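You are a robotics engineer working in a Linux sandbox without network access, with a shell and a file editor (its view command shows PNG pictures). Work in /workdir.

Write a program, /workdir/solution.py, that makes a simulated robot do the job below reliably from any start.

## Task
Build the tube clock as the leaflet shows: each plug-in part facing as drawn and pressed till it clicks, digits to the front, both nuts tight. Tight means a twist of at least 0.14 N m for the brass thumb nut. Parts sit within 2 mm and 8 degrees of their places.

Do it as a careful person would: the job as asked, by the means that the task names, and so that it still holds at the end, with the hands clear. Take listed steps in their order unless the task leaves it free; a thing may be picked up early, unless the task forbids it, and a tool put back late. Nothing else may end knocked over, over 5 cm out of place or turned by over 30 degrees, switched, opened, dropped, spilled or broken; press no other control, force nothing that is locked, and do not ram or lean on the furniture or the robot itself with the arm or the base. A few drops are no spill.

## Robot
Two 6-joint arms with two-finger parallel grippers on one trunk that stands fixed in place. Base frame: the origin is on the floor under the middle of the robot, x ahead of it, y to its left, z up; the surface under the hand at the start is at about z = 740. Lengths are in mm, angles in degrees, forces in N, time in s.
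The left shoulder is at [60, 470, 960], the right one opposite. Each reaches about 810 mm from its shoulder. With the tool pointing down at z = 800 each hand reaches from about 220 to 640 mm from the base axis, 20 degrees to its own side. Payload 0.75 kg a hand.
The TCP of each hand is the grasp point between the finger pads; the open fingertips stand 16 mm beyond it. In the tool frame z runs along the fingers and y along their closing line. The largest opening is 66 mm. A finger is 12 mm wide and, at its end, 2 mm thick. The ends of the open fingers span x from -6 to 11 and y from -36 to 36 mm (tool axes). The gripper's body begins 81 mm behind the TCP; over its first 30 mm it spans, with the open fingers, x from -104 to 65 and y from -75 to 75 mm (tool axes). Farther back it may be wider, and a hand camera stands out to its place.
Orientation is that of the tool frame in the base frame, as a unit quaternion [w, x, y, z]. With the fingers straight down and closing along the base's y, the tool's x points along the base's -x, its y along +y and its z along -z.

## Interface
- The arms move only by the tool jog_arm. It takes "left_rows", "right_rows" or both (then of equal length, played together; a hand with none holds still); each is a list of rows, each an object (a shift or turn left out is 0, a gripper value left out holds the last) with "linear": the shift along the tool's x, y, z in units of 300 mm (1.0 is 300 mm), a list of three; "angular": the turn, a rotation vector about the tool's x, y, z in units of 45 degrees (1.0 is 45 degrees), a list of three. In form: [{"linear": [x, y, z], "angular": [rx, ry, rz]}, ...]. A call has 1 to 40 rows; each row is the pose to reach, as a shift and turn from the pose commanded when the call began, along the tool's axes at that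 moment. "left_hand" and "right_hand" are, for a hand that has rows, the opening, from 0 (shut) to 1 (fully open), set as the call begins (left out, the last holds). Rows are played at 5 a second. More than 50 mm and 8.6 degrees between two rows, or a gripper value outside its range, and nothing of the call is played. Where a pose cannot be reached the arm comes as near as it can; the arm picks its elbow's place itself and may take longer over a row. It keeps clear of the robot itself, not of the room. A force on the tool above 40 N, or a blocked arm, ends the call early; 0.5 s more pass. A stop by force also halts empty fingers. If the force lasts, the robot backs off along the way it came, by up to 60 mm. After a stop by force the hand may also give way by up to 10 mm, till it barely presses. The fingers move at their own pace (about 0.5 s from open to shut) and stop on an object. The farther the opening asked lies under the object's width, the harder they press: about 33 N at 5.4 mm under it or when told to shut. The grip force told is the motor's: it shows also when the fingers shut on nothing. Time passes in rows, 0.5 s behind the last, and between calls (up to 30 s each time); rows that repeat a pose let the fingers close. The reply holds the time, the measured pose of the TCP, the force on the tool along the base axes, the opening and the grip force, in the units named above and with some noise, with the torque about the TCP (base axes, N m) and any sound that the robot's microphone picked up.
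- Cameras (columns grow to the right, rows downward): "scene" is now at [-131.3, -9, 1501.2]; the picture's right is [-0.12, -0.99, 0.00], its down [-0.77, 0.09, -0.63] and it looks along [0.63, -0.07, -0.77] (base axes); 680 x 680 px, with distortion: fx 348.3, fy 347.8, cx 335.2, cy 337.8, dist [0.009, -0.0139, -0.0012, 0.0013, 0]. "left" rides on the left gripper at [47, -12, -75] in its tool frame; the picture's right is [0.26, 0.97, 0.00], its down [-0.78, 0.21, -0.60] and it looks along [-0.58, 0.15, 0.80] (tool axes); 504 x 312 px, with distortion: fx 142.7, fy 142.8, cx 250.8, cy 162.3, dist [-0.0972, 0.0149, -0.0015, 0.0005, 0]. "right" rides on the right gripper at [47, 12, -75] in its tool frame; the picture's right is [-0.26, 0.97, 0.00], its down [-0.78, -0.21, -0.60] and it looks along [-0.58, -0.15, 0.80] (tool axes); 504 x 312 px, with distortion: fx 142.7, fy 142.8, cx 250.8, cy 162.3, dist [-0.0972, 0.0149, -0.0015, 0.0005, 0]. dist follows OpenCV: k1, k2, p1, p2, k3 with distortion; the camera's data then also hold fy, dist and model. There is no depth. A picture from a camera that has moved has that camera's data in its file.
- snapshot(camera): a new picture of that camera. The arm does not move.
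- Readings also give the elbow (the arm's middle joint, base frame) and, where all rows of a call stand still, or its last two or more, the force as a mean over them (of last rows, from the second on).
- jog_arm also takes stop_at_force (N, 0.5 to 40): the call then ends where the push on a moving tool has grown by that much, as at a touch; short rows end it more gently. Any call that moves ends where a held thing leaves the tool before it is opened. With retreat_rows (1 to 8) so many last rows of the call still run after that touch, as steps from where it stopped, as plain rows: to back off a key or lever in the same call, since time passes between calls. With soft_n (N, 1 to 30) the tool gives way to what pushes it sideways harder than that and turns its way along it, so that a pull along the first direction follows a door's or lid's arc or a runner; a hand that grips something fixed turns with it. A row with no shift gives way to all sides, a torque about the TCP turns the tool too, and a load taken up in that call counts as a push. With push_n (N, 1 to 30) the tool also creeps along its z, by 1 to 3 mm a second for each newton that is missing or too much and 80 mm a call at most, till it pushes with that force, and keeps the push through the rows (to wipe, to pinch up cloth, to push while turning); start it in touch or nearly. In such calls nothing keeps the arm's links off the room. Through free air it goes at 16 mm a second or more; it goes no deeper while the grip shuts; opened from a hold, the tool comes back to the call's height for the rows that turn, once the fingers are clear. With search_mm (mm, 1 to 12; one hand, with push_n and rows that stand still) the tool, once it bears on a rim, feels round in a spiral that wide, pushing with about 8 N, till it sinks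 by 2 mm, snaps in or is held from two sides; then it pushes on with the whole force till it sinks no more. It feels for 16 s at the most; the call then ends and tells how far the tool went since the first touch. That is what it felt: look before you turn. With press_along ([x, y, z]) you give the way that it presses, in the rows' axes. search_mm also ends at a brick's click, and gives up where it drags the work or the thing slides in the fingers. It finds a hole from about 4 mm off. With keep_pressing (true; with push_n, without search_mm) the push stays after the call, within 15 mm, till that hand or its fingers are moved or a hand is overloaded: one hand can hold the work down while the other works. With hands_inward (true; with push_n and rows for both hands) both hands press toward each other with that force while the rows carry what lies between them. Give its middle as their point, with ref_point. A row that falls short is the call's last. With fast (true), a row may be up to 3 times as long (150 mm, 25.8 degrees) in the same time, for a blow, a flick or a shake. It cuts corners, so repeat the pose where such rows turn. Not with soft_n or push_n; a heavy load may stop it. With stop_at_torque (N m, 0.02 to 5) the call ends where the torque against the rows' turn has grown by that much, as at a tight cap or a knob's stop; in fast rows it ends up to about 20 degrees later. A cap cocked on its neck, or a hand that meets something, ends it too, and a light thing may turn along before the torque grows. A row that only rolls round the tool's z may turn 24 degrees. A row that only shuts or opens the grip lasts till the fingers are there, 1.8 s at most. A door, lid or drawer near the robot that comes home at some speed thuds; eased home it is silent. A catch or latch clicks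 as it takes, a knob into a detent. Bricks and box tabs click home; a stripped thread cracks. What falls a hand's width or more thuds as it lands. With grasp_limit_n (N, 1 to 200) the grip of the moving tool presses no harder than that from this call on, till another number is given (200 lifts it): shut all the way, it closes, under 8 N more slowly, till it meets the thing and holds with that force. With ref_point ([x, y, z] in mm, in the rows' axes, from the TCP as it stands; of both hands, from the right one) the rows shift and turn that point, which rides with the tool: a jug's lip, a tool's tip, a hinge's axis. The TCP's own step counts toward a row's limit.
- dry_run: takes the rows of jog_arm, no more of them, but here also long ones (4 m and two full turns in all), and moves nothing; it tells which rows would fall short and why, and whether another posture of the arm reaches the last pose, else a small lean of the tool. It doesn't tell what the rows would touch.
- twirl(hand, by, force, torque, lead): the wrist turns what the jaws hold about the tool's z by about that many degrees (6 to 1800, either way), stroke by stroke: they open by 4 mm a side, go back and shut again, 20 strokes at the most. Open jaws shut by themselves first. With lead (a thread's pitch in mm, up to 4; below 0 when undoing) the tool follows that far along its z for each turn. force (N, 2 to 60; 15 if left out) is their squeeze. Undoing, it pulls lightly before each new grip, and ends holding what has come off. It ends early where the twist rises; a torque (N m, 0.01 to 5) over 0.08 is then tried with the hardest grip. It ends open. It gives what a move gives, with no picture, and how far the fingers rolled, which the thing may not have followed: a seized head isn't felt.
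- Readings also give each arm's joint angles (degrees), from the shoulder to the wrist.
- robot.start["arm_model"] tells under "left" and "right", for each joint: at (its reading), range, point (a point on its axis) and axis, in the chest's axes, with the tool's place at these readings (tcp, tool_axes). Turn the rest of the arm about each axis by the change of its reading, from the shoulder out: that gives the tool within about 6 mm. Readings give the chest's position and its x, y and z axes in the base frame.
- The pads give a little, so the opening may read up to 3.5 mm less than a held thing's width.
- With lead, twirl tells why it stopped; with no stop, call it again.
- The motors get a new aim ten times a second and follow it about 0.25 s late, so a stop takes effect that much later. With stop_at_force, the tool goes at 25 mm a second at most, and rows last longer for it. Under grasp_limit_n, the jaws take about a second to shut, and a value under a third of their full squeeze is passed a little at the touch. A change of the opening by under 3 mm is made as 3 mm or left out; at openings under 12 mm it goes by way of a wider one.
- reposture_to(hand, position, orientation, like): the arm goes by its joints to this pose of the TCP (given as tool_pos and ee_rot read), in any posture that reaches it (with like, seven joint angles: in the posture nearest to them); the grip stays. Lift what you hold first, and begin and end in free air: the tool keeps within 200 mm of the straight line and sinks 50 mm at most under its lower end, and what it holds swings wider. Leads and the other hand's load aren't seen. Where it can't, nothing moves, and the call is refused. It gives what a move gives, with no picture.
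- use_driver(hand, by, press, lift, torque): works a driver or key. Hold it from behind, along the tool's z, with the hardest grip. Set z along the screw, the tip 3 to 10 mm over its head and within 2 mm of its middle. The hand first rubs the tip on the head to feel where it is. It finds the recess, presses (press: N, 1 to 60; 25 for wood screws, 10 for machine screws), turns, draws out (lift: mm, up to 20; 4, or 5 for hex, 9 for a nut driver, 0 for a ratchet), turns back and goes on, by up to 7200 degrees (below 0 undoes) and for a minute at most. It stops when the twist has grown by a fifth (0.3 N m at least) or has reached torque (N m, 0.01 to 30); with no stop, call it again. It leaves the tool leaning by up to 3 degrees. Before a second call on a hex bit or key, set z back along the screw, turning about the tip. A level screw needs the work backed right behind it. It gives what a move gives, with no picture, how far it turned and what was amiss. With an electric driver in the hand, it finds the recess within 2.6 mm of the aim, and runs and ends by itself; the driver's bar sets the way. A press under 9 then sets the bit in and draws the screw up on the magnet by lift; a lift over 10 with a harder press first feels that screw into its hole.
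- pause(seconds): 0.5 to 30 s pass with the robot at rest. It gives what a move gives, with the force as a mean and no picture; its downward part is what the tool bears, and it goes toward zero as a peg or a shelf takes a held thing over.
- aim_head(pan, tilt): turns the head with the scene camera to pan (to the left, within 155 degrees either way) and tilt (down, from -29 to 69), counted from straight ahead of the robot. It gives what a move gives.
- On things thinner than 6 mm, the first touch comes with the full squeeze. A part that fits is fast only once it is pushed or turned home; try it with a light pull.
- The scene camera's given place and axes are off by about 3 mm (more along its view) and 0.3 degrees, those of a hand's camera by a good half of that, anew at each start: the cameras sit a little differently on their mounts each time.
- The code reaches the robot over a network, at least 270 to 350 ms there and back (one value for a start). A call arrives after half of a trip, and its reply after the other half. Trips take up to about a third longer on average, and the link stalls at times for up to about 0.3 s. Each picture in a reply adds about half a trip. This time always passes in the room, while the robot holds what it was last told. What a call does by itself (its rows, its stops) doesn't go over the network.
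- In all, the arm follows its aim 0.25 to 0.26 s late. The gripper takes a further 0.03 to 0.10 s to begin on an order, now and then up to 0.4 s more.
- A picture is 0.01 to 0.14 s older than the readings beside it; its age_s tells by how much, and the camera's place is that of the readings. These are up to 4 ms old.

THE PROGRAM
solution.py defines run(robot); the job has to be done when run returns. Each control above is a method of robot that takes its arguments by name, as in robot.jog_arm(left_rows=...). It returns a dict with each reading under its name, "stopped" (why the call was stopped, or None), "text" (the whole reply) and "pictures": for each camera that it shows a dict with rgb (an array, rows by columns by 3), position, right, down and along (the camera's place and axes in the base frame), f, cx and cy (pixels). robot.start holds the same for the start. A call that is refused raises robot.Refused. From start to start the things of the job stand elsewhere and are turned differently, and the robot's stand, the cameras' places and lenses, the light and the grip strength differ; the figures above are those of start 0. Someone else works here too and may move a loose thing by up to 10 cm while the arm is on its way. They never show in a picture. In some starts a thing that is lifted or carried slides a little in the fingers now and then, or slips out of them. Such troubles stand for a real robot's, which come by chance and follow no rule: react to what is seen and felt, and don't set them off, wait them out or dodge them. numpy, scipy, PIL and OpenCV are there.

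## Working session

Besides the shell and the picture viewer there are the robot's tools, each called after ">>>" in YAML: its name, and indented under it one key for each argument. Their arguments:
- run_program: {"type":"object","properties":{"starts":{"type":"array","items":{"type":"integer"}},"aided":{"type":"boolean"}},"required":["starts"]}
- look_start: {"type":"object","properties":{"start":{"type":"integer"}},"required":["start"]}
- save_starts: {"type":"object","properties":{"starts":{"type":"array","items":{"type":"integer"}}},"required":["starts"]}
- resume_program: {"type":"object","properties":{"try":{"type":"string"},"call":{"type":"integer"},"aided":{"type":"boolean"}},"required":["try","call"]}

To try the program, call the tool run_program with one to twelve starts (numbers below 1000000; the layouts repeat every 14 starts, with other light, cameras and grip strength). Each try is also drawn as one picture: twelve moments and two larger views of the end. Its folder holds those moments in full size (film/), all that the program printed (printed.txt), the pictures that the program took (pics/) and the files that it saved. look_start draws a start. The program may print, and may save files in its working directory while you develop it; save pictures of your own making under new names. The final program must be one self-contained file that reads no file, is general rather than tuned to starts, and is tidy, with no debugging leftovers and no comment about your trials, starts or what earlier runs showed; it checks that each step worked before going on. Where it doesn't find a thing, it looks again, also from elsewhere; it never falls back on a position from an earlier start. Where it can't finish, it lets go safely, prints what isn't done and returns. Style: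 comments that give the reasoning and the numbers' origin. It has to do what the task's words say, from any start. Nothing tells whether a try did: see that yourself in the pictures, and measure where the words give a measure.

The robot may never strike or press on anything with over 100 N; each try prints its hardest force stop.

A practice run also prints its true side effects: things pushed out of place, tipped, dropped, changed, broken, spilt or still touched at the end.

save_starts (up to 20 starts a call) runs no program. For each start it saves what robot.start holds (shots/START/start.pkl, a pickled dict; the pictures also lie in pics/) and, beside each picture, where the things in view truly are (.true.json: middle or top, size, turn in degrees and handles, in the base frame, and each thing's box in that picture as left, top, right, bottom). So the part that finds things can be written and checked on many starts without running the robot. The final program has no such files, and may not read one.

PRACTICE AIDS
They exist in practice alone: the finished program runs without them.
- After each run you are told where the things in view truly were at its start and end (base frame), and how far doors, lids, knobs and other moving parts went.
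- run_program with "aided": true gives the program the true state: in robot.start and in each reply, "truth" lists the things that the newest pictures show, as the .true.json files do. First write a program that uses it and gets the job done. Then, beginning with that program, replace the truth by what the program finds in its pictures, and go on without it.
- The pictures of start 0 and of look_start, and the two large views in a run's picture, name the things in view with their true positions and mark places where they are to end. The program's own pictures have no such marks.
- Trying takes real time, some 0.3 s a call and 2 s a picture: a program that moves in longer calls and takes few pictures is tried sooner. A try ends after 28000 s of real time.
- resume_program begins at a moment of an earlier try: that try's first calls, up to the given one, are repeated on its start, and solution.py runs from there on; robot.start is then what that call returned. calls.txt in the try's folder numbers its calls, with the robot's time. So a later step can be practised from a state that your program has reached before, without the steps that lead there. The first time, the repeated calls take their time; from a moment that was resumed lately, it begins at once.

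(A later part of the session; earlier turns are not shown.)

```bash
cd /workdir; ls runs/003_start0 runs/003_start0/*; head -c 900 runs/003_start0/printed.txt; cat runs/003_start0/calls.txt; python3 -c "
from PIL import Image
im=Image.open('shots/3/pics/000_scene.png').crop((90,110,490,430)).resize((1600,1280),Image.BICUBIC); im.save('v/a.png')"
```

```text
runs/003_start0/calls.txt
runs/003_start0/film.png
runs/003_start0/log.pkl
runs/003_start0/printed.txt
runs/003_start0/solution.py

runs/003_start0:
calls.txt
film
film.png
log.pkl
pics
printed.txt
solution.py

runs/003_start0/film:
00_0s.png
01_0s.png
02_6s.png
03_6s.png
04_6s.png
05_12s.png
06_12s.png
07_13s.png
08_13s.png
09_13s.png
10_13s.png
11_13s.png

runs/003_start0/pics:
000_left.json
000_left.png
000_right.json
000_right.png
000_scene.json
000_scene.png
010_right.json
010_right.png
011_scene.json
011_scene.png
/workdir/runs/003_start0 ['.link', 'solution.py', 'printed.txt', 'pics'] True
['Refused', 'start']
[{'name': 'clock base', 'centre': [434.0, -39.0, 764.0], 'size': [220.0, 70.0, 49.0], 'yaw': -152.0, 'tilt': 0, 'foot_top_z': [740.0, 789.0]}, {'name': 'gold cover plate', 'centre': [605.0, -13.0, 753.0], 'size': [216.0, 58.0, 3.0], 'yaw': -89.0, 'tilt': 0, 'foot_top_z': [752.0, 755.0]}, {'name': 'black sleeve', 'centre': [588.0, -219.0, 749.0], 'size': [14.0, 14.0, 19.0], 'yaw': 28.0, 'tilt': 0, 'foot_top_z': [740.0, 759.0]}, {'name': 'black sleeve', 'centre': [484.0, -231.0, 749.0], 'size': [14.0, 14.0, 19.0], 'yaw': 68.0, 'tilt': 0, 'foot_top_z': [740.0, 759.0]}, {'name': 'controller chip', 'centre': [504.0, -191.0, 744.0], 'size': [36.0, 16.0, 8.0], 'yaw': 167.0, 'tilt': 0, 'foot_top_z': [740.0, 748.0]}, {'name': 'red power module', 'centre': [443.0, -223.0, 748.0], 'size': [30.0, 18.0,1 2.5 s jog_arm
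2 4.2 s jog_arm
3 5.7 s jog_arm
4 7.3 s jog_arm
5 8.4 s jog_arm
6 9.6 s jog_arm
7 11.8 s jog_arm
8 12.1 s snapshot
9 12.6 s snapshot
```

View /workdir/v/a.png

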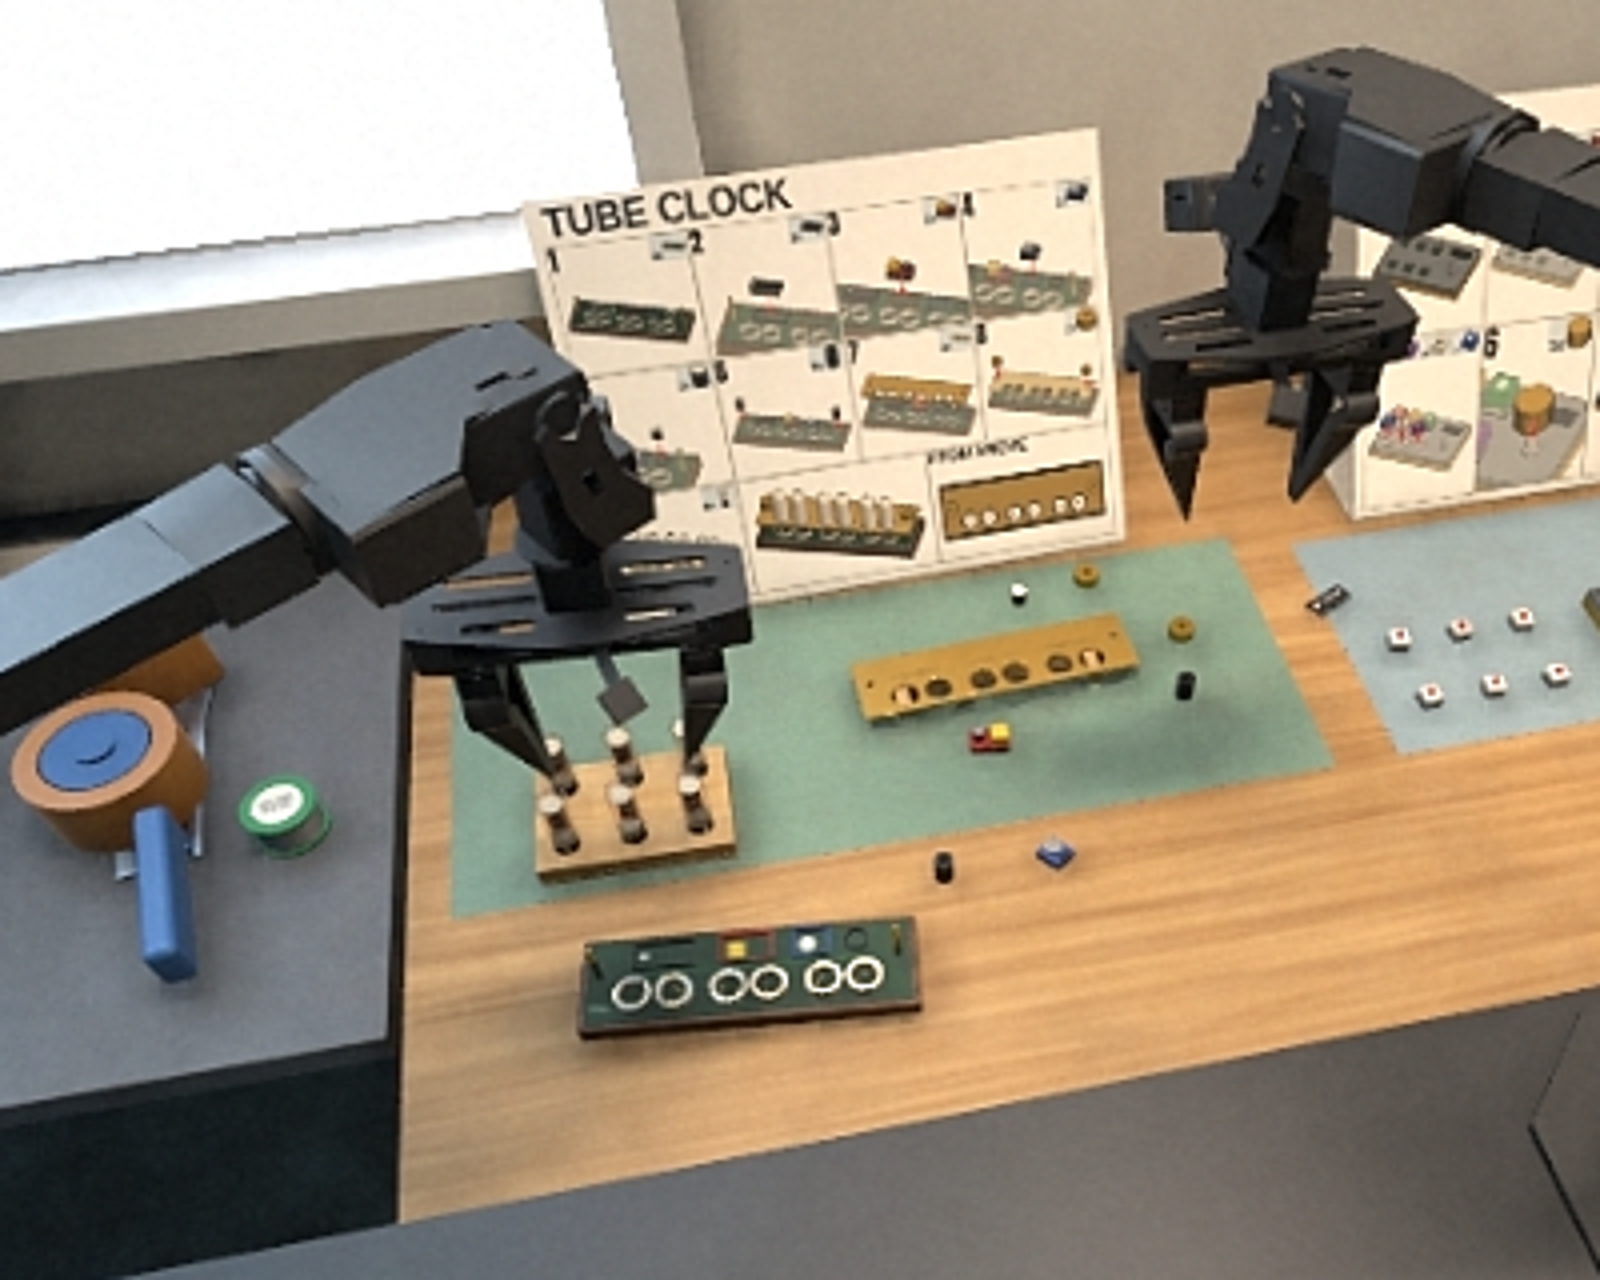

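View /workdir/runs/003_start0/film.png

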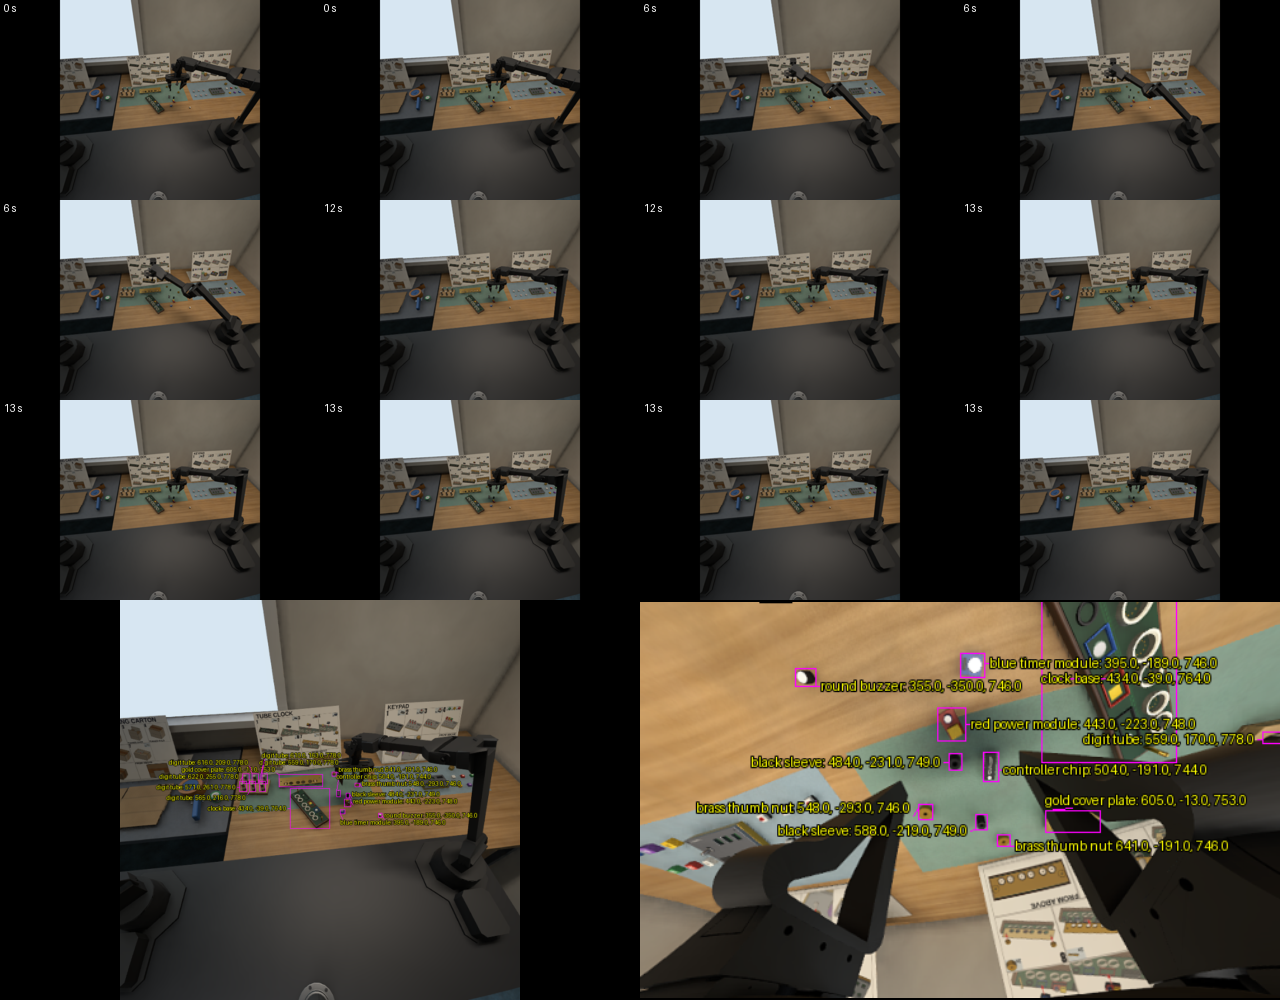

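```bash
cd /workdir; cat > dev/lib0.py <<'EOF'
import numpy as np, cv2, time, pickle, os
from scipy.spatial.transform import Rotation as Rot
np.set_printoptions(suppress=True,precision=2,linewidth=200)
def q2R(q): return Rot.from_quat([q[1],q[2],q[3],q[0]]).as_matrix()
def R2q(R):
    q=Rot.from_matrix(R).as_quat(); return [float(q[3]),float(q[0]),float(q[1]),float(q[2])]
def Rz(d): return Rot.from_euler('z',d,degrees=True).as_matrix()
def Ry(d): return Rot.from_euler('y',d,degrees=True).as_matrix()
def Rx(d): return Rot.from_euler('x',d,degrees=True).as_matrix()
def rv(R): return Rot.from_matrix(R).as_rotvec(degrees=True)
def RV(w): return Rot.from_rotvec(w,degrees=True).as_matrix()
DOWN=np.diag([-1.,1,-1])
def down(yaw,tilt=0): return Rz(yaw)@Ry(-tilt)@DOWN
SH={'left':np.array([60,470,960.]),'right':np.array([60,-470,960.])}
UP=np.hypot(300,60); UA=np.degrees(np.arctan2(60,300)); FORE=300.; HAND=199.8
def fk(side,q):
    s=-1 if side=='left' else 1
    A=Rz(s*q[0])@Ry(q[1]); p=SH[side]+A@[60,0,300]
    A=A@Ry(q[3]); p=p+A@[0,0,FORE]
    A=A@Rz(s*q[4])@Ry(q[5])@Rz(s*q[6]); p=p+A@[0,0,HAND]
    return p,A
def ik(side,p,R,near=None):
    s=-1 if side=='left' else 1
    w=np.asarray(p)-R[:,2]*HAND-SH[side]; q1=np.degrees(np.arctan2(w[1],w[0])); r=np.hypot(w[0],w[1]); d=np.linalg.norm(w)
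    c=(UP**2+d*d-FORE**2)/(2*UP*d)
    if abs(c)>1: return None
    a=np.degrees(np.arctan2(r,w[2])-np.arccos(c)); e=UP*np.array([np.sin(np.radians(a)),np.cos(np.radians(a))])
    f=np.degrees(np.arctan2(r-e[0],w[2]-e[1])); q2=a-UA
    M=(Rz(q1)@Ry(f)).T@R
    q6=np.degrees(np.arccos(M[2,2])); q5=np.degrees(np.arctan2(M[1,2],M[0,2])); q7=np.degrees(np.arctan2(M[2,1],-M[2,0]))
    return np.array([s*q1,q2,0,f-q2,s*q5,q6,s*q7])
def reach(side,p,R):
    q=ik(side,p,R); return q is not None and q[1]<68 and q[3]>16 and abs(q[4])<100 and 8<q[5]<122 and abs(q[6])<170
LOG=[]
def log(o,tag=None):
    LOG.append({k:v for k,v in o.items() if k!='pictures'}|{'tag':tag,'pics':o.get('pictures',{})})
class Arm:
    def __init__(s,robot,side):
        s.r=robot; s.side=side; s.read(robot.start); s.cp=s.p.copy(); s.cR=s.R.copy()
    def read(s,o):
        s.o=o; s.p=np.array(o[s.side+'_tool_pos'],float); s.R=q2R(o[s.side+'_ee_rot'])
        s.F=np.array(o[s.side+'_wrist_force']); s.open=o[s.side+'_opening']; s.q=o[s.side+'_joint angles']
        log(o)
    def rows(s,p,R,step=40,ang=8,hold=0):
        d=s.cR.T@(np.array(p,float)-s.cp); w=rv(s.cR.T@R)
        n=max(1,int(np.ceil(max(np.linalg.norm(d)/step,np.linalg.norm(w)/ang))))
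        return [{'linear':list(map(float,d*min(i+1,n)/n/300)),'angular':list(map(float,w*min(i+1,n)/n/45))} for i in range(n+hold)]
    def go(s,p,R=None,step=40,hand=None,hold=0,quiet=False,**kw):
        R=s.cR if R is None else R
        a={s.side+'_rows':s.rows(p,R,step,hold=hold)}
        if hand is not None: a[s.side+'_hand']=hand
        o=s.r.jog_arm(**a,**kw); s.read(o); s.cp=np.array(p,float); s.cR=R
        extra=[l for l in o['text'].split('\n') if l.split(':')[0] not in o and 'joints allow' not in l]
        if not quiet: print(s.side,'go',np.round(p,1),'err',np.round(s.p-s.cp,1),np.round(rv(s.R@s.cR.T),1),'F',s.F,'open',s.open,'t',o['t'],o['stopped'],extra)
        if o['stopped'] or 'out of reach' in o['text']: s.cp=s.p.copy(); s.cR=s.R.copy()
        return o
    def snap(s,tag=None,cam=None):
        o=s.r.snapshot(camera=cam or s.side); log(o,tag); LOG[-1]['arm']=(s.side,s.p,s.R,s.open); return o
def dump(): pickle.dump(LOG,open('log.pkl','wb'))
EOF
python3 - <<'EOF'
import sys; sys.path.insert(0,'/workdir/dev')
from lib0 import *
L=pickle.load(open('/workdir/runs/003_start0/log.pkl','rb'))
for o in L[:8]:
  for side in ('left','right'):
    q=o[side+'_joint angles']; p,R=fk(side,q); 
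    print(side,p-o[side+'_tool_pos'],rv(R@q2R(o[side+'_ee_rot']).T), ik(side,o[side+'_tool_pos'],q2R(o[side+'_ee_rot']))-q)
print(L[0].keys())
s=pickle.load(open('/workdir/shots/3/start.pkl','rb'))['pictures']['scene']
def ray(u,v): return s['along']+s['right']*(u-s['cx'])/s['f']+s['down']*(v-s['cy'])/s['f']
P=[]
for u,v in [(750,602),(1125,540)]:
    r=ray(90+u/4,110+v/4); P.append(s['position']+r*(740-s['position'][2])/r[2]); print(P[-1])
a=(P[1]-P[0]); a/=np.linalg.norm(a); n=np.cross([0,0,1],a); print(a,n)
r=ray(90+1097/4,110+128/4); t=((P[1]-s['position'])@a)/(r@a); print(s['position']+r*t, (s['position']+r*t-P[1])@n)
r=ray(90+524/4,110+202/4); 
for t in (950,1000,1050): print(s['position']+r*t)
EOF
```

```text
left [ 0.13  0.34 -0.14] [ 0.02  0.12 -0.02] [-0.02 -0.11  0.    0.11  0.09 -0.08 -0.  ]
right [ 0.2   0.2  -0.05] [0.04 0.02 0.07] [ 0.02 -0.05  0.    0.06 -0.05 -0.    0.1 ]
left [ 0.13  0.34 -0.14] [ 0.02  0.12 -0.02] [-0.02 -0.11  0.    0.11  0.09 -0.08 -0.  ]
right [ 0.2   0.2  -0.05] [0.04 0.02 0.07] [ 0.02 -0.05  0.    0.06 -0.05 -0.    0.1 ]
left [ 0.35 -0.12 -0.24] [-0.03 -0.   -0.11] [-0.04 -0.05  0.    0.02 -0.02  0.02  0.07]
right [ 0.13 -0.08  0.07] [ 0.01  0.1  -0.05] [ 0.03 -0.09  0.    0.21 -0.11 -0.19  0.08]
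left [ 0.63 -0.01 -0.25] [ 0.03 -0.08 -0.11] [-0.05 -0.04  0.    0.   -0.02  0.12  0.06]
right [-0.02  0.2  -0.67] [0.01 0.11 0.04] [ 0.01 -0.1   0.    0.1  -0.15 -0.03  0.14]
left [ 0.34  0.5  -0.25] [ 0.04 -0.08 -0.01] [ 0.04 -0.05  0.    0.02 -0.02  0.12  0.05]
right [-0.08  0.23 -0.78] [0.02 0.04 0.07] [ 0.    0.34  0.   -0.82 -0.02  0.45 -0.14]
left [ 0.24  0.4  -0.25] [ 0.04 -0.08 -0.01] [ 0.04 -0.03  0.   -0.01 -0.02  0.13  0.05]
right [-0.14  0.56 -0.36] [-0.03  0.09  0.08] [-0.03 -0.23  0.    0.43 -0.14 -0.23  0.21]
left [ 0.24  0.4  -0.25] [ 0.04 -0.08 -0.01] [ 0.04 -0.03  0.   -0.01 -0.02  0.13  0.05]
right [-0.33  0.47 -0.54] [ 0.03  0.09 -0.03] [-0.03 -0.48  0.    0.89 -0.14 -0.44  0.15]
left [ 0.24  0.4  -0.25] [ 0.04 -0.08 -0.01] [ 0.04 -0.03  0.   -0.01 -0.02  0.13  0.05]
right [-0.19  0.46 -0.63] [-0.06 -0.02  0.03] [-0.05 -0.22  0.    0.32  0.03 -0.13  0.03]
dict_keys(['stopped', 'text', 't', 'left_tool_pos', 'left_ee_rot', 'left_wrist_force', 'left_torque', 'left_opening', 'left_grip_force', 'left_joint angles', 'left_elbow', 'right_tool_pos', 'right_ee_rot', 'right_wrist_force', 'right_torque', 'right_opening', 'right_grip_force', 'right_joint angles', 'right_elbow', 'chest position', 'chest axes', 'head pan, tilt', 'truth', 'arm_model', 'pics'])
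[714.49  -9.91 740.  ]
[ 721.53 -332.71  740.  ]
[ 0.02 -1.    0.  ] [ 1.    0.02 -0.  ]
[ 872.47 -329.41 1006.98] 150.98184867390395
[ 868.51   96.2  1001.24]
[921.43 102.08 975.25]
[974.36 107.96 949.25]
```

```bash
cd /workdir; cat > dev/e1.py <<'EOF'
def az(side,p): return np.degrees(np.arctan2(p[1]-SH[side][1],p[0]-SH[side][0]))
def run(robot):
    R=Arm(robot,'right'); L=Arm(robot,'left')
    T=robot.start['truth']
    print([t['name'] for t in T])
    n=np.array([-.866,0,.5]); up=np.array([.5,0,.866])
    L.go([300,300,1000],down(0))
    for h in (230,140,60):
      for y in (-280,-180,-80,0):
        p=np.array([718,y,740.])+up*h+n*40
        for tilt in (50,60,70,80):
            Rr=down(az('right',p)*0.7,tilt)
            if reach('right',p,Rr):
                R.go(p,Rr,hold=2); R.snap(('leaf',h,y)); break
        else: print('no',h,y)
    R.go([450,-300,900],down(20))
    for t in T:
        if t['name'] in ('digit tube','gold cover plate','clock base','tube rack'): continue
        c=np.array(t['centre']); 
        for dy in (-50,0,50):
          for tilt in (0,10,20,30,40):
            a=az('right',c); p=c+[0,0,30]; Rr=Rz(a)@Ry(-tilt)@Rz(dy)@DOWN
            if reach('right',p+[0,0,50],Rr) and reach('right',p,Rr):
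                if dy==-50: R.go(p+[0,0,50],Rr)
                R.go(p,Rr,hold=2); R.snap((t['name'],dy)); break
        R.go(R.cp+[0,0,50])
    R.go([350,-350,950],down(20))
    L.go([350,150,900],down(0))
    for y in (110,70,30,-20):
        L.go([345,y,815],down(-20),hold=2); L.snap(('base',y))
    L.go([345,100,900],down(0))
    for x,y in ((430,145),(430,100),(470,145),(470,100)):
        L.go([x,y,850],down(-10),hold=2); L.snap(('tube',x,y))
    L.go([400,145,860],down(0,30),hold=2);L.go([425,145,800],down(0,30),hold=2); L.snap('tube')
    L.go([400,145,900],down(0,30),hold=2)
    L.snap('scene','scene')
    dump()
EOF
cat dev/lib0.py dev/e1.py > solution.py
```

```text
(no output)
```

>>> run_program:
  starts: [3]
  aided: true

```text
start 3: the program ran to its end; ended at 139 s after 94 calls; force stops 0; side effects: none; picture: runs/004_start3/film.png
truly, at the start (base frame, mm): clock base middle [342.0, 34.0, 764.0], turned -97.0 degrees; gold cover plate middle [581.0, -183.0, 753.0], turned -87.0 degrees; black sleeve middle [531.0, -321.0, 749.0], turned -61.0 degrees; black sleeve middle [402.0, -107.0, 749.0], turned -158.0 degrees; controller chip middle [601.0, -464.0, 744.0], turned -64.0 degrees; red power module middle [513.0, -164.0, 748.0], turned 82.0 degrees; blue timer module middle [401.0, -186.0, 746.0], turned -144.0 degrees; brass thumb nut middle [591.0, -337.0, 746.0], turned -116.0 degrees; brass thumb nut middle [668.0, -280.0, 746.0], turned -100.0 degrees; digit tube middle [472.0, 145.0, 778.0], turned -83.0 degrees; digit tube middle [471.0, 99.0, 778.0], turned -105.0 degrees; digit tube middle [470.0, 53.0, 778.0], turned -66.0 degrees; digit tube middle [524.0, 144.0, 778.0], turned -96.0 degrees; digit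 tube middle [523.0, 98.0, 778.0], turned -79.0 degrees; digit tube middle [522.0, 52.0, 778.0], turned -119.0 degrees; tube rack middle [497.0, 99.0, 748.0], turned -91.0 degrees
truly, at the end (base frame, mm): clock base middle [342.0, 34.0, 764.0], turned -97.0 degrees; gold cover plate middle [581.0, -183.0, 753.0], turned -87.0 degrees; black sleeve middle [531.0, -321.0, 749.0], turned -61.0 degrees; black sleeve middle [402.0, -107.0, 749.0], turned -158.0 degrees; red power module middle [513.0, -164.0, 748.0], turned 82.0 degrees; blue timer module middle [401.0, -186.0, 746.0], turned -144.0 degrees; brass thumb nut middle [591.0, -337.0, 746.0], turned -116.0 degrees; brass thumb nut middle [668.0, -280.0, 746.0], turned -100.0 degrees; digit tube middle [472.0, 145.0, 778.0], turned -83.0 degrees; digit tube middle [471.0, 99.0, 778.0], turned -105.0 degrees; digit tube middle [470.0, 53.0, 778.0], turned -66.0 degrees; digit tube middle [524.0, 144.0, 778.0], turned -96.0 degrees; digit tube middle [523.0, 98.0, 778.0], turned -79.0 degrees; digit tube middle [522.0, 52.0, 778.0], turned -119.0 degrees; tube rack middle [497.0, 99.0, 748.0], turned -91.0 degrees; green solder spool middle [542.0, 340.0, 754.0], turned -75.0 degrees
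 0.3] F [-6.9 -1.7 -0.2] open 66.0 t 86.7 None []
right go [ 591. -337.  776.] err [3.6 0.5 7.1] [ 0.3 -0.3  0.2] F [0.8 0.5 0.5] open 66.0 t 88.4 None []
right go [ 591. -337.  776.] err [1.9 0.4 2.9] [ 0.3 -0.3 -0.1] F [2.5 1.2 1. ] open 66.0 t 91.5 None []
right go [ 591. -337.  776.] err [1.  0.8 2.5] [ 0.3  0.  -0.2] F [-2.5 -0.6  0.8] open 66.0 t 94.6 None []
right go [ 591. -337.  826.] err [ -4.1  -0.5 -15.5] [-0.   1.6 -0.1] F [ 1.1  0.  -3.1] open 66.0 t 96.3 None []
right go [ 668. -280.  826.] err [-1.6  0.8  1.5] [0.1 0.4 0. ] F [-6.6 -2.6  1.6] open 66.0 t 99.7 None []
right go [ 668. -280.  776.] err [1.1 1.5 5.7] [ 0.3 -0.3 -0. ] F [-1.  -1.2  1.5] open 66.0 t 101.3 None []
right go [ 668. -280.  776.] err [0.7 1.1 1.7] [ 0.3  0.1 -0.4] F [-5.9 -1.8  1. ] open 66.0 t 104.4 None []
right go [ 668. -280.  776.] err [1.  0.9 1.2] [ 0.2 -0.1 -0.3] F [-0.1  0.2  1.6] open 66.0 t 107.5 None []
right go [ 668. -280.  826.] err [ -4.3  -0.5 -19.4] [-0.4  1.6 -0.2] F [ 2.4  0.  -2.8] open 66.0 t 109.2 None []
right go [ 350 -350  950] err [ 4.  -0.4 -1.7] [ 0.  -0.2  0. ] F [ 2.7  2.3 -0.9] open 66.0 t 111.8 None []
left go [350 150 900] err [-2.8  1.5  1.8] [ 0.   0.1 -0.1] F [-2.   2.2  0.1] open 66.0 t 113.7 None []
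left go [345 110 815] err [-0.2  0.4  2.3] [-0.2  0.   0.4] F [-2.4  3.1  1.3] open 66.0 t 115.5 None []
left go [345  70 815] err [-1.3 -0.8  2.6] [-0.4 -0.2 -0.1] F [-3.2  4.3  0.9] open 66.0 t 117.4 None []
left go [345  30 815] err [-1.1 -0.4  2.1] [-0.3 -0.2 -0.1] F [-2.7  5.1  1. ] open 66.0 t 119.3 None []
left go [345 -20 815] err [-0.2  0.4  2.2] [-0.1 -0.1 -0. ] F [-4.2  6.  -0.2] open 66.0 t 121.4 None []
left go [345 100 900] err [ 1.1 -0.6 -5.2] [ 0.3  0.3 -0.3] F [ 3.3 -3.7  0.3] open 66.0 t 123.5 None []
left go [430 145 850] err [-2.   2.4  1.3] [-0.2  0.4  0.4] F [-3.2  3.   0. ] open 66.0 t 125.3 None []
left go [430 100 850] err [-2.   0.3  1.8] [-0.3  0.3 -0.3] F [-4.2  3.9  0.3] open 66.0 t 127.4 None []
left go [470 145 850] err [-0.3  0.9  1.5] [-0.3  0.3  0.2] F [-4.4  4.4  0.4] open 66.0 t 129.5 None []
left go [470 100 850] err [-2.1 -0.9  2.2] [-0.3  0.3 -0.2] F [-4.9  4.  -1. ] open 66.0 t 131.6 None []
left go [400 145 860] err [ 0.1 -1.  -5.7] [0.5 0.5 0. ] F [ 2.7 -3.6 -1.4] open 66.0 t 134.1 None []
left go [425 145 800] err [-1.5  0.2  3.6] [-0.4  0.1  0.1] F [-2.8  2.5  0.7] open 66.0 t 135.7 None []
left go [400 145 900] err [-0.5  3.8 -8.4] [0.5 0.6 0.3] F [ 0.6 -0.7 -2.8] open 66.0 t 138.0 None []
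```

```bash
cd /workdir; cat > dev/view.py <<'EOF'
import sys; sys.path.insert(0,'/workdir/dev')
import numpy as np, cv2, pickle
from PIL import Image, ImageDraw
def load(run):
    import glob
    d=glob.glob(f'/workdir/runs/{run}*')[0]
    return pickle.load(open(d+'/log.pkl','rb'))
def sheet(ims,cols,fn,labels=None):
    w=max(i.shape[1] for i in ims); h=max(i.shape[0] for i in ims); rows=-(-len(ims)//cols)
    W=np.zeros((rows*h,cols*w,3),np.uint8)
    for k,i in enumerate(ims):
        i=np.ascontiguousarray(np.clip(i,0,255).astype(np.uint8))
        if i.ndim==2: i=np.dstack([i]*3)
        if labels: cv2.putText(i,str(labels[k]),(3,14),0,.45,(255,0,255),1)
        W[k//cols*h:k//cols*h+i.shape[0],k%cols*w:k%cols*w+i.shape[1]]=i
    Image.fromarray(W).save(fn)
def up(im,k): return cv2.resize(im,None,fx=k,fy=k,interpolation=cv2.INTER_CUBIC)
EOF
python3 - <<'EOF'
import sys; sys.path.insert(0,'/workdir/dev')
from view import *
L=load('004')
S=[o for o in L if o['tag']]
print([(i,o['tag']) for i,o in enumerate(S)]); print(S[0].keys()); print(S[0]['truth'][:2])
ims=[o['pics']['right']['rgb'][::-1,::-1] for o in S if o['tag'][0]=='leaf']
sheet(ims,3,'v/a.png')
EOF
```

```text
[(0, ('leaf', 230, -280)), (1, ('leaf', 230, -180)), (2, ('leaf', 140, -280)), (3, ('leaf', 140, -180)), (4, ('leaf', 60, -280)), (5, ('leaf', 60, -180)), (6, ('black sleeve', -50)), (7, ('black sleeve', 0)), (8, ('black sleeve', 50)), (9, ('black sleeve', -50)), (10, ('black sleeve', 0)), (11, ('black sleeve', 50)), (12, ('controller chip', -50)), (13, ('controller chip', 0)), (14, ('controller chip', 50)), (15, ('red power module', -50)), (16, ('red power module', 0)), (17, ('red power module', 50)), (18, ('blue timer module', -50)), (19, ('blue timer module', 0)), (20, ('blue timer module', 50)),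 (21, ('brass thumb nut', -50)), (22, ('brass thumb nut', 0)), (23, ('brass thumb nut', 50)), (24, ('brass thumb nut', -50)), (25, ('brass thumb nut', 0)), (26, ('brass thumb nut', 50)), (27, ('base', 110)), (28, ('base', 70)), (29, ('base', 30)), (30, ('base', -20)), (31, ('tube', 430, 145)), (32, ('tube', 430, 100)), (33, ('tube', 470, 145)), (34, ('tube', 470, 100)), (35, 'tube'), (36, 'scene')]
dict_keys(['stopped', 'text', 'taken', 'truth', 'tag', 'pics', 'arm'])
[{'name': 'clock base', 'centre': [342.0, 34.0, 764.0], 'size': [220.0, 70.0, 49.0], 'yaw': -97.0, 'tilt': 0, 'foot_top_z': [740.0, 789.0]}, {'name': 'gold cover plate', 'centre': [581.0, -183.0, 753.0], 'size': [216.0, 58.0, 3.0], 'yaw': -87.0, 'tilt': 0, 'foot_top_z': [752.0, 755.0]}]
```

View /workdir/v/a.png

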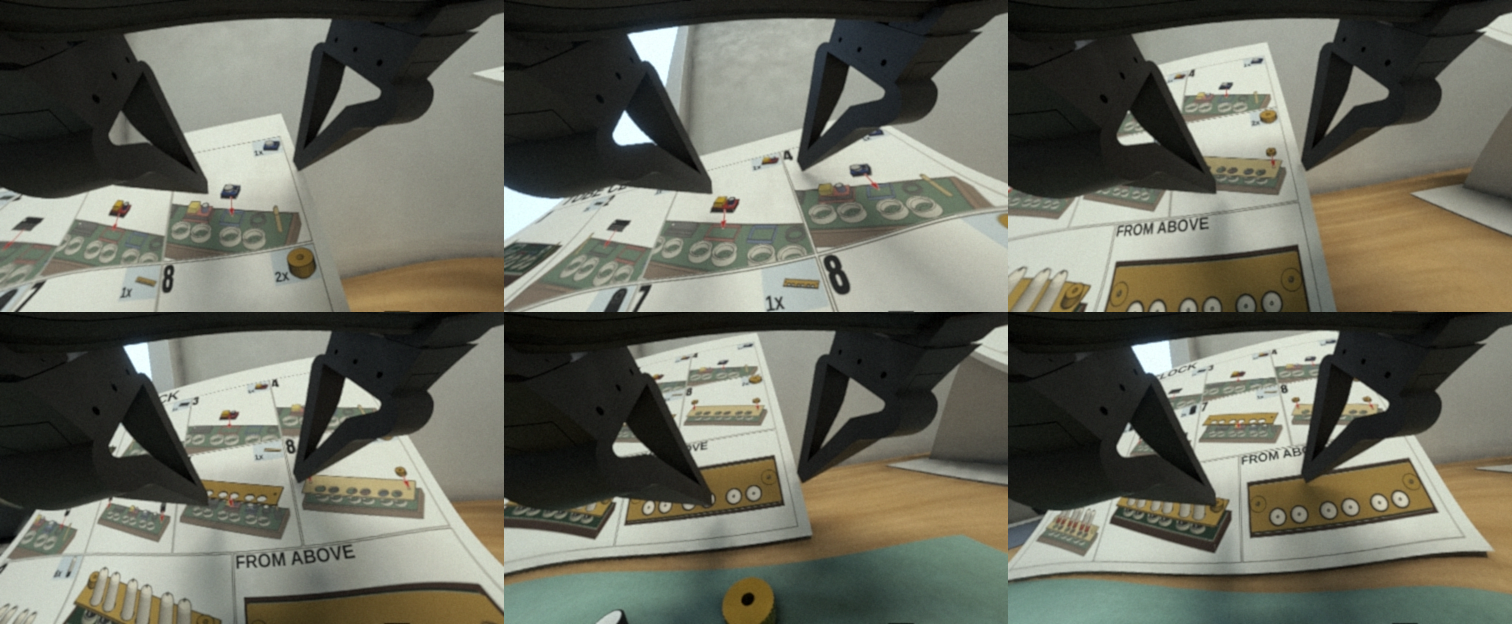

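```bash
cd /workdir; python3 - <<'EOF'
import sys; sys.path.insert(0,'/workdir/dev')
from view import *
L=load('004')
S=[o for o in L if o['tag']]
ims=[up(o['pics']['right']['rgb'][::-1,::-1][110:250,180:330],2) for o in S[6:27]]
sheet(ims,6,'v/a.png',[o['tag'] for o in S[6:27]])
ims=[up(o['pics']['left']['rgb'][::-1,::-1],2) for o in S[27:31]]
sheet(ims,2,'v/b.png')
ims=[up(o['pics']['left']['rgb'][::-1,::-1],2) for o in [S[31],S[33],S[34],S[35]]]
sheet(ims,2,'v/c.png')
EOF
```

```text
(no output)
```

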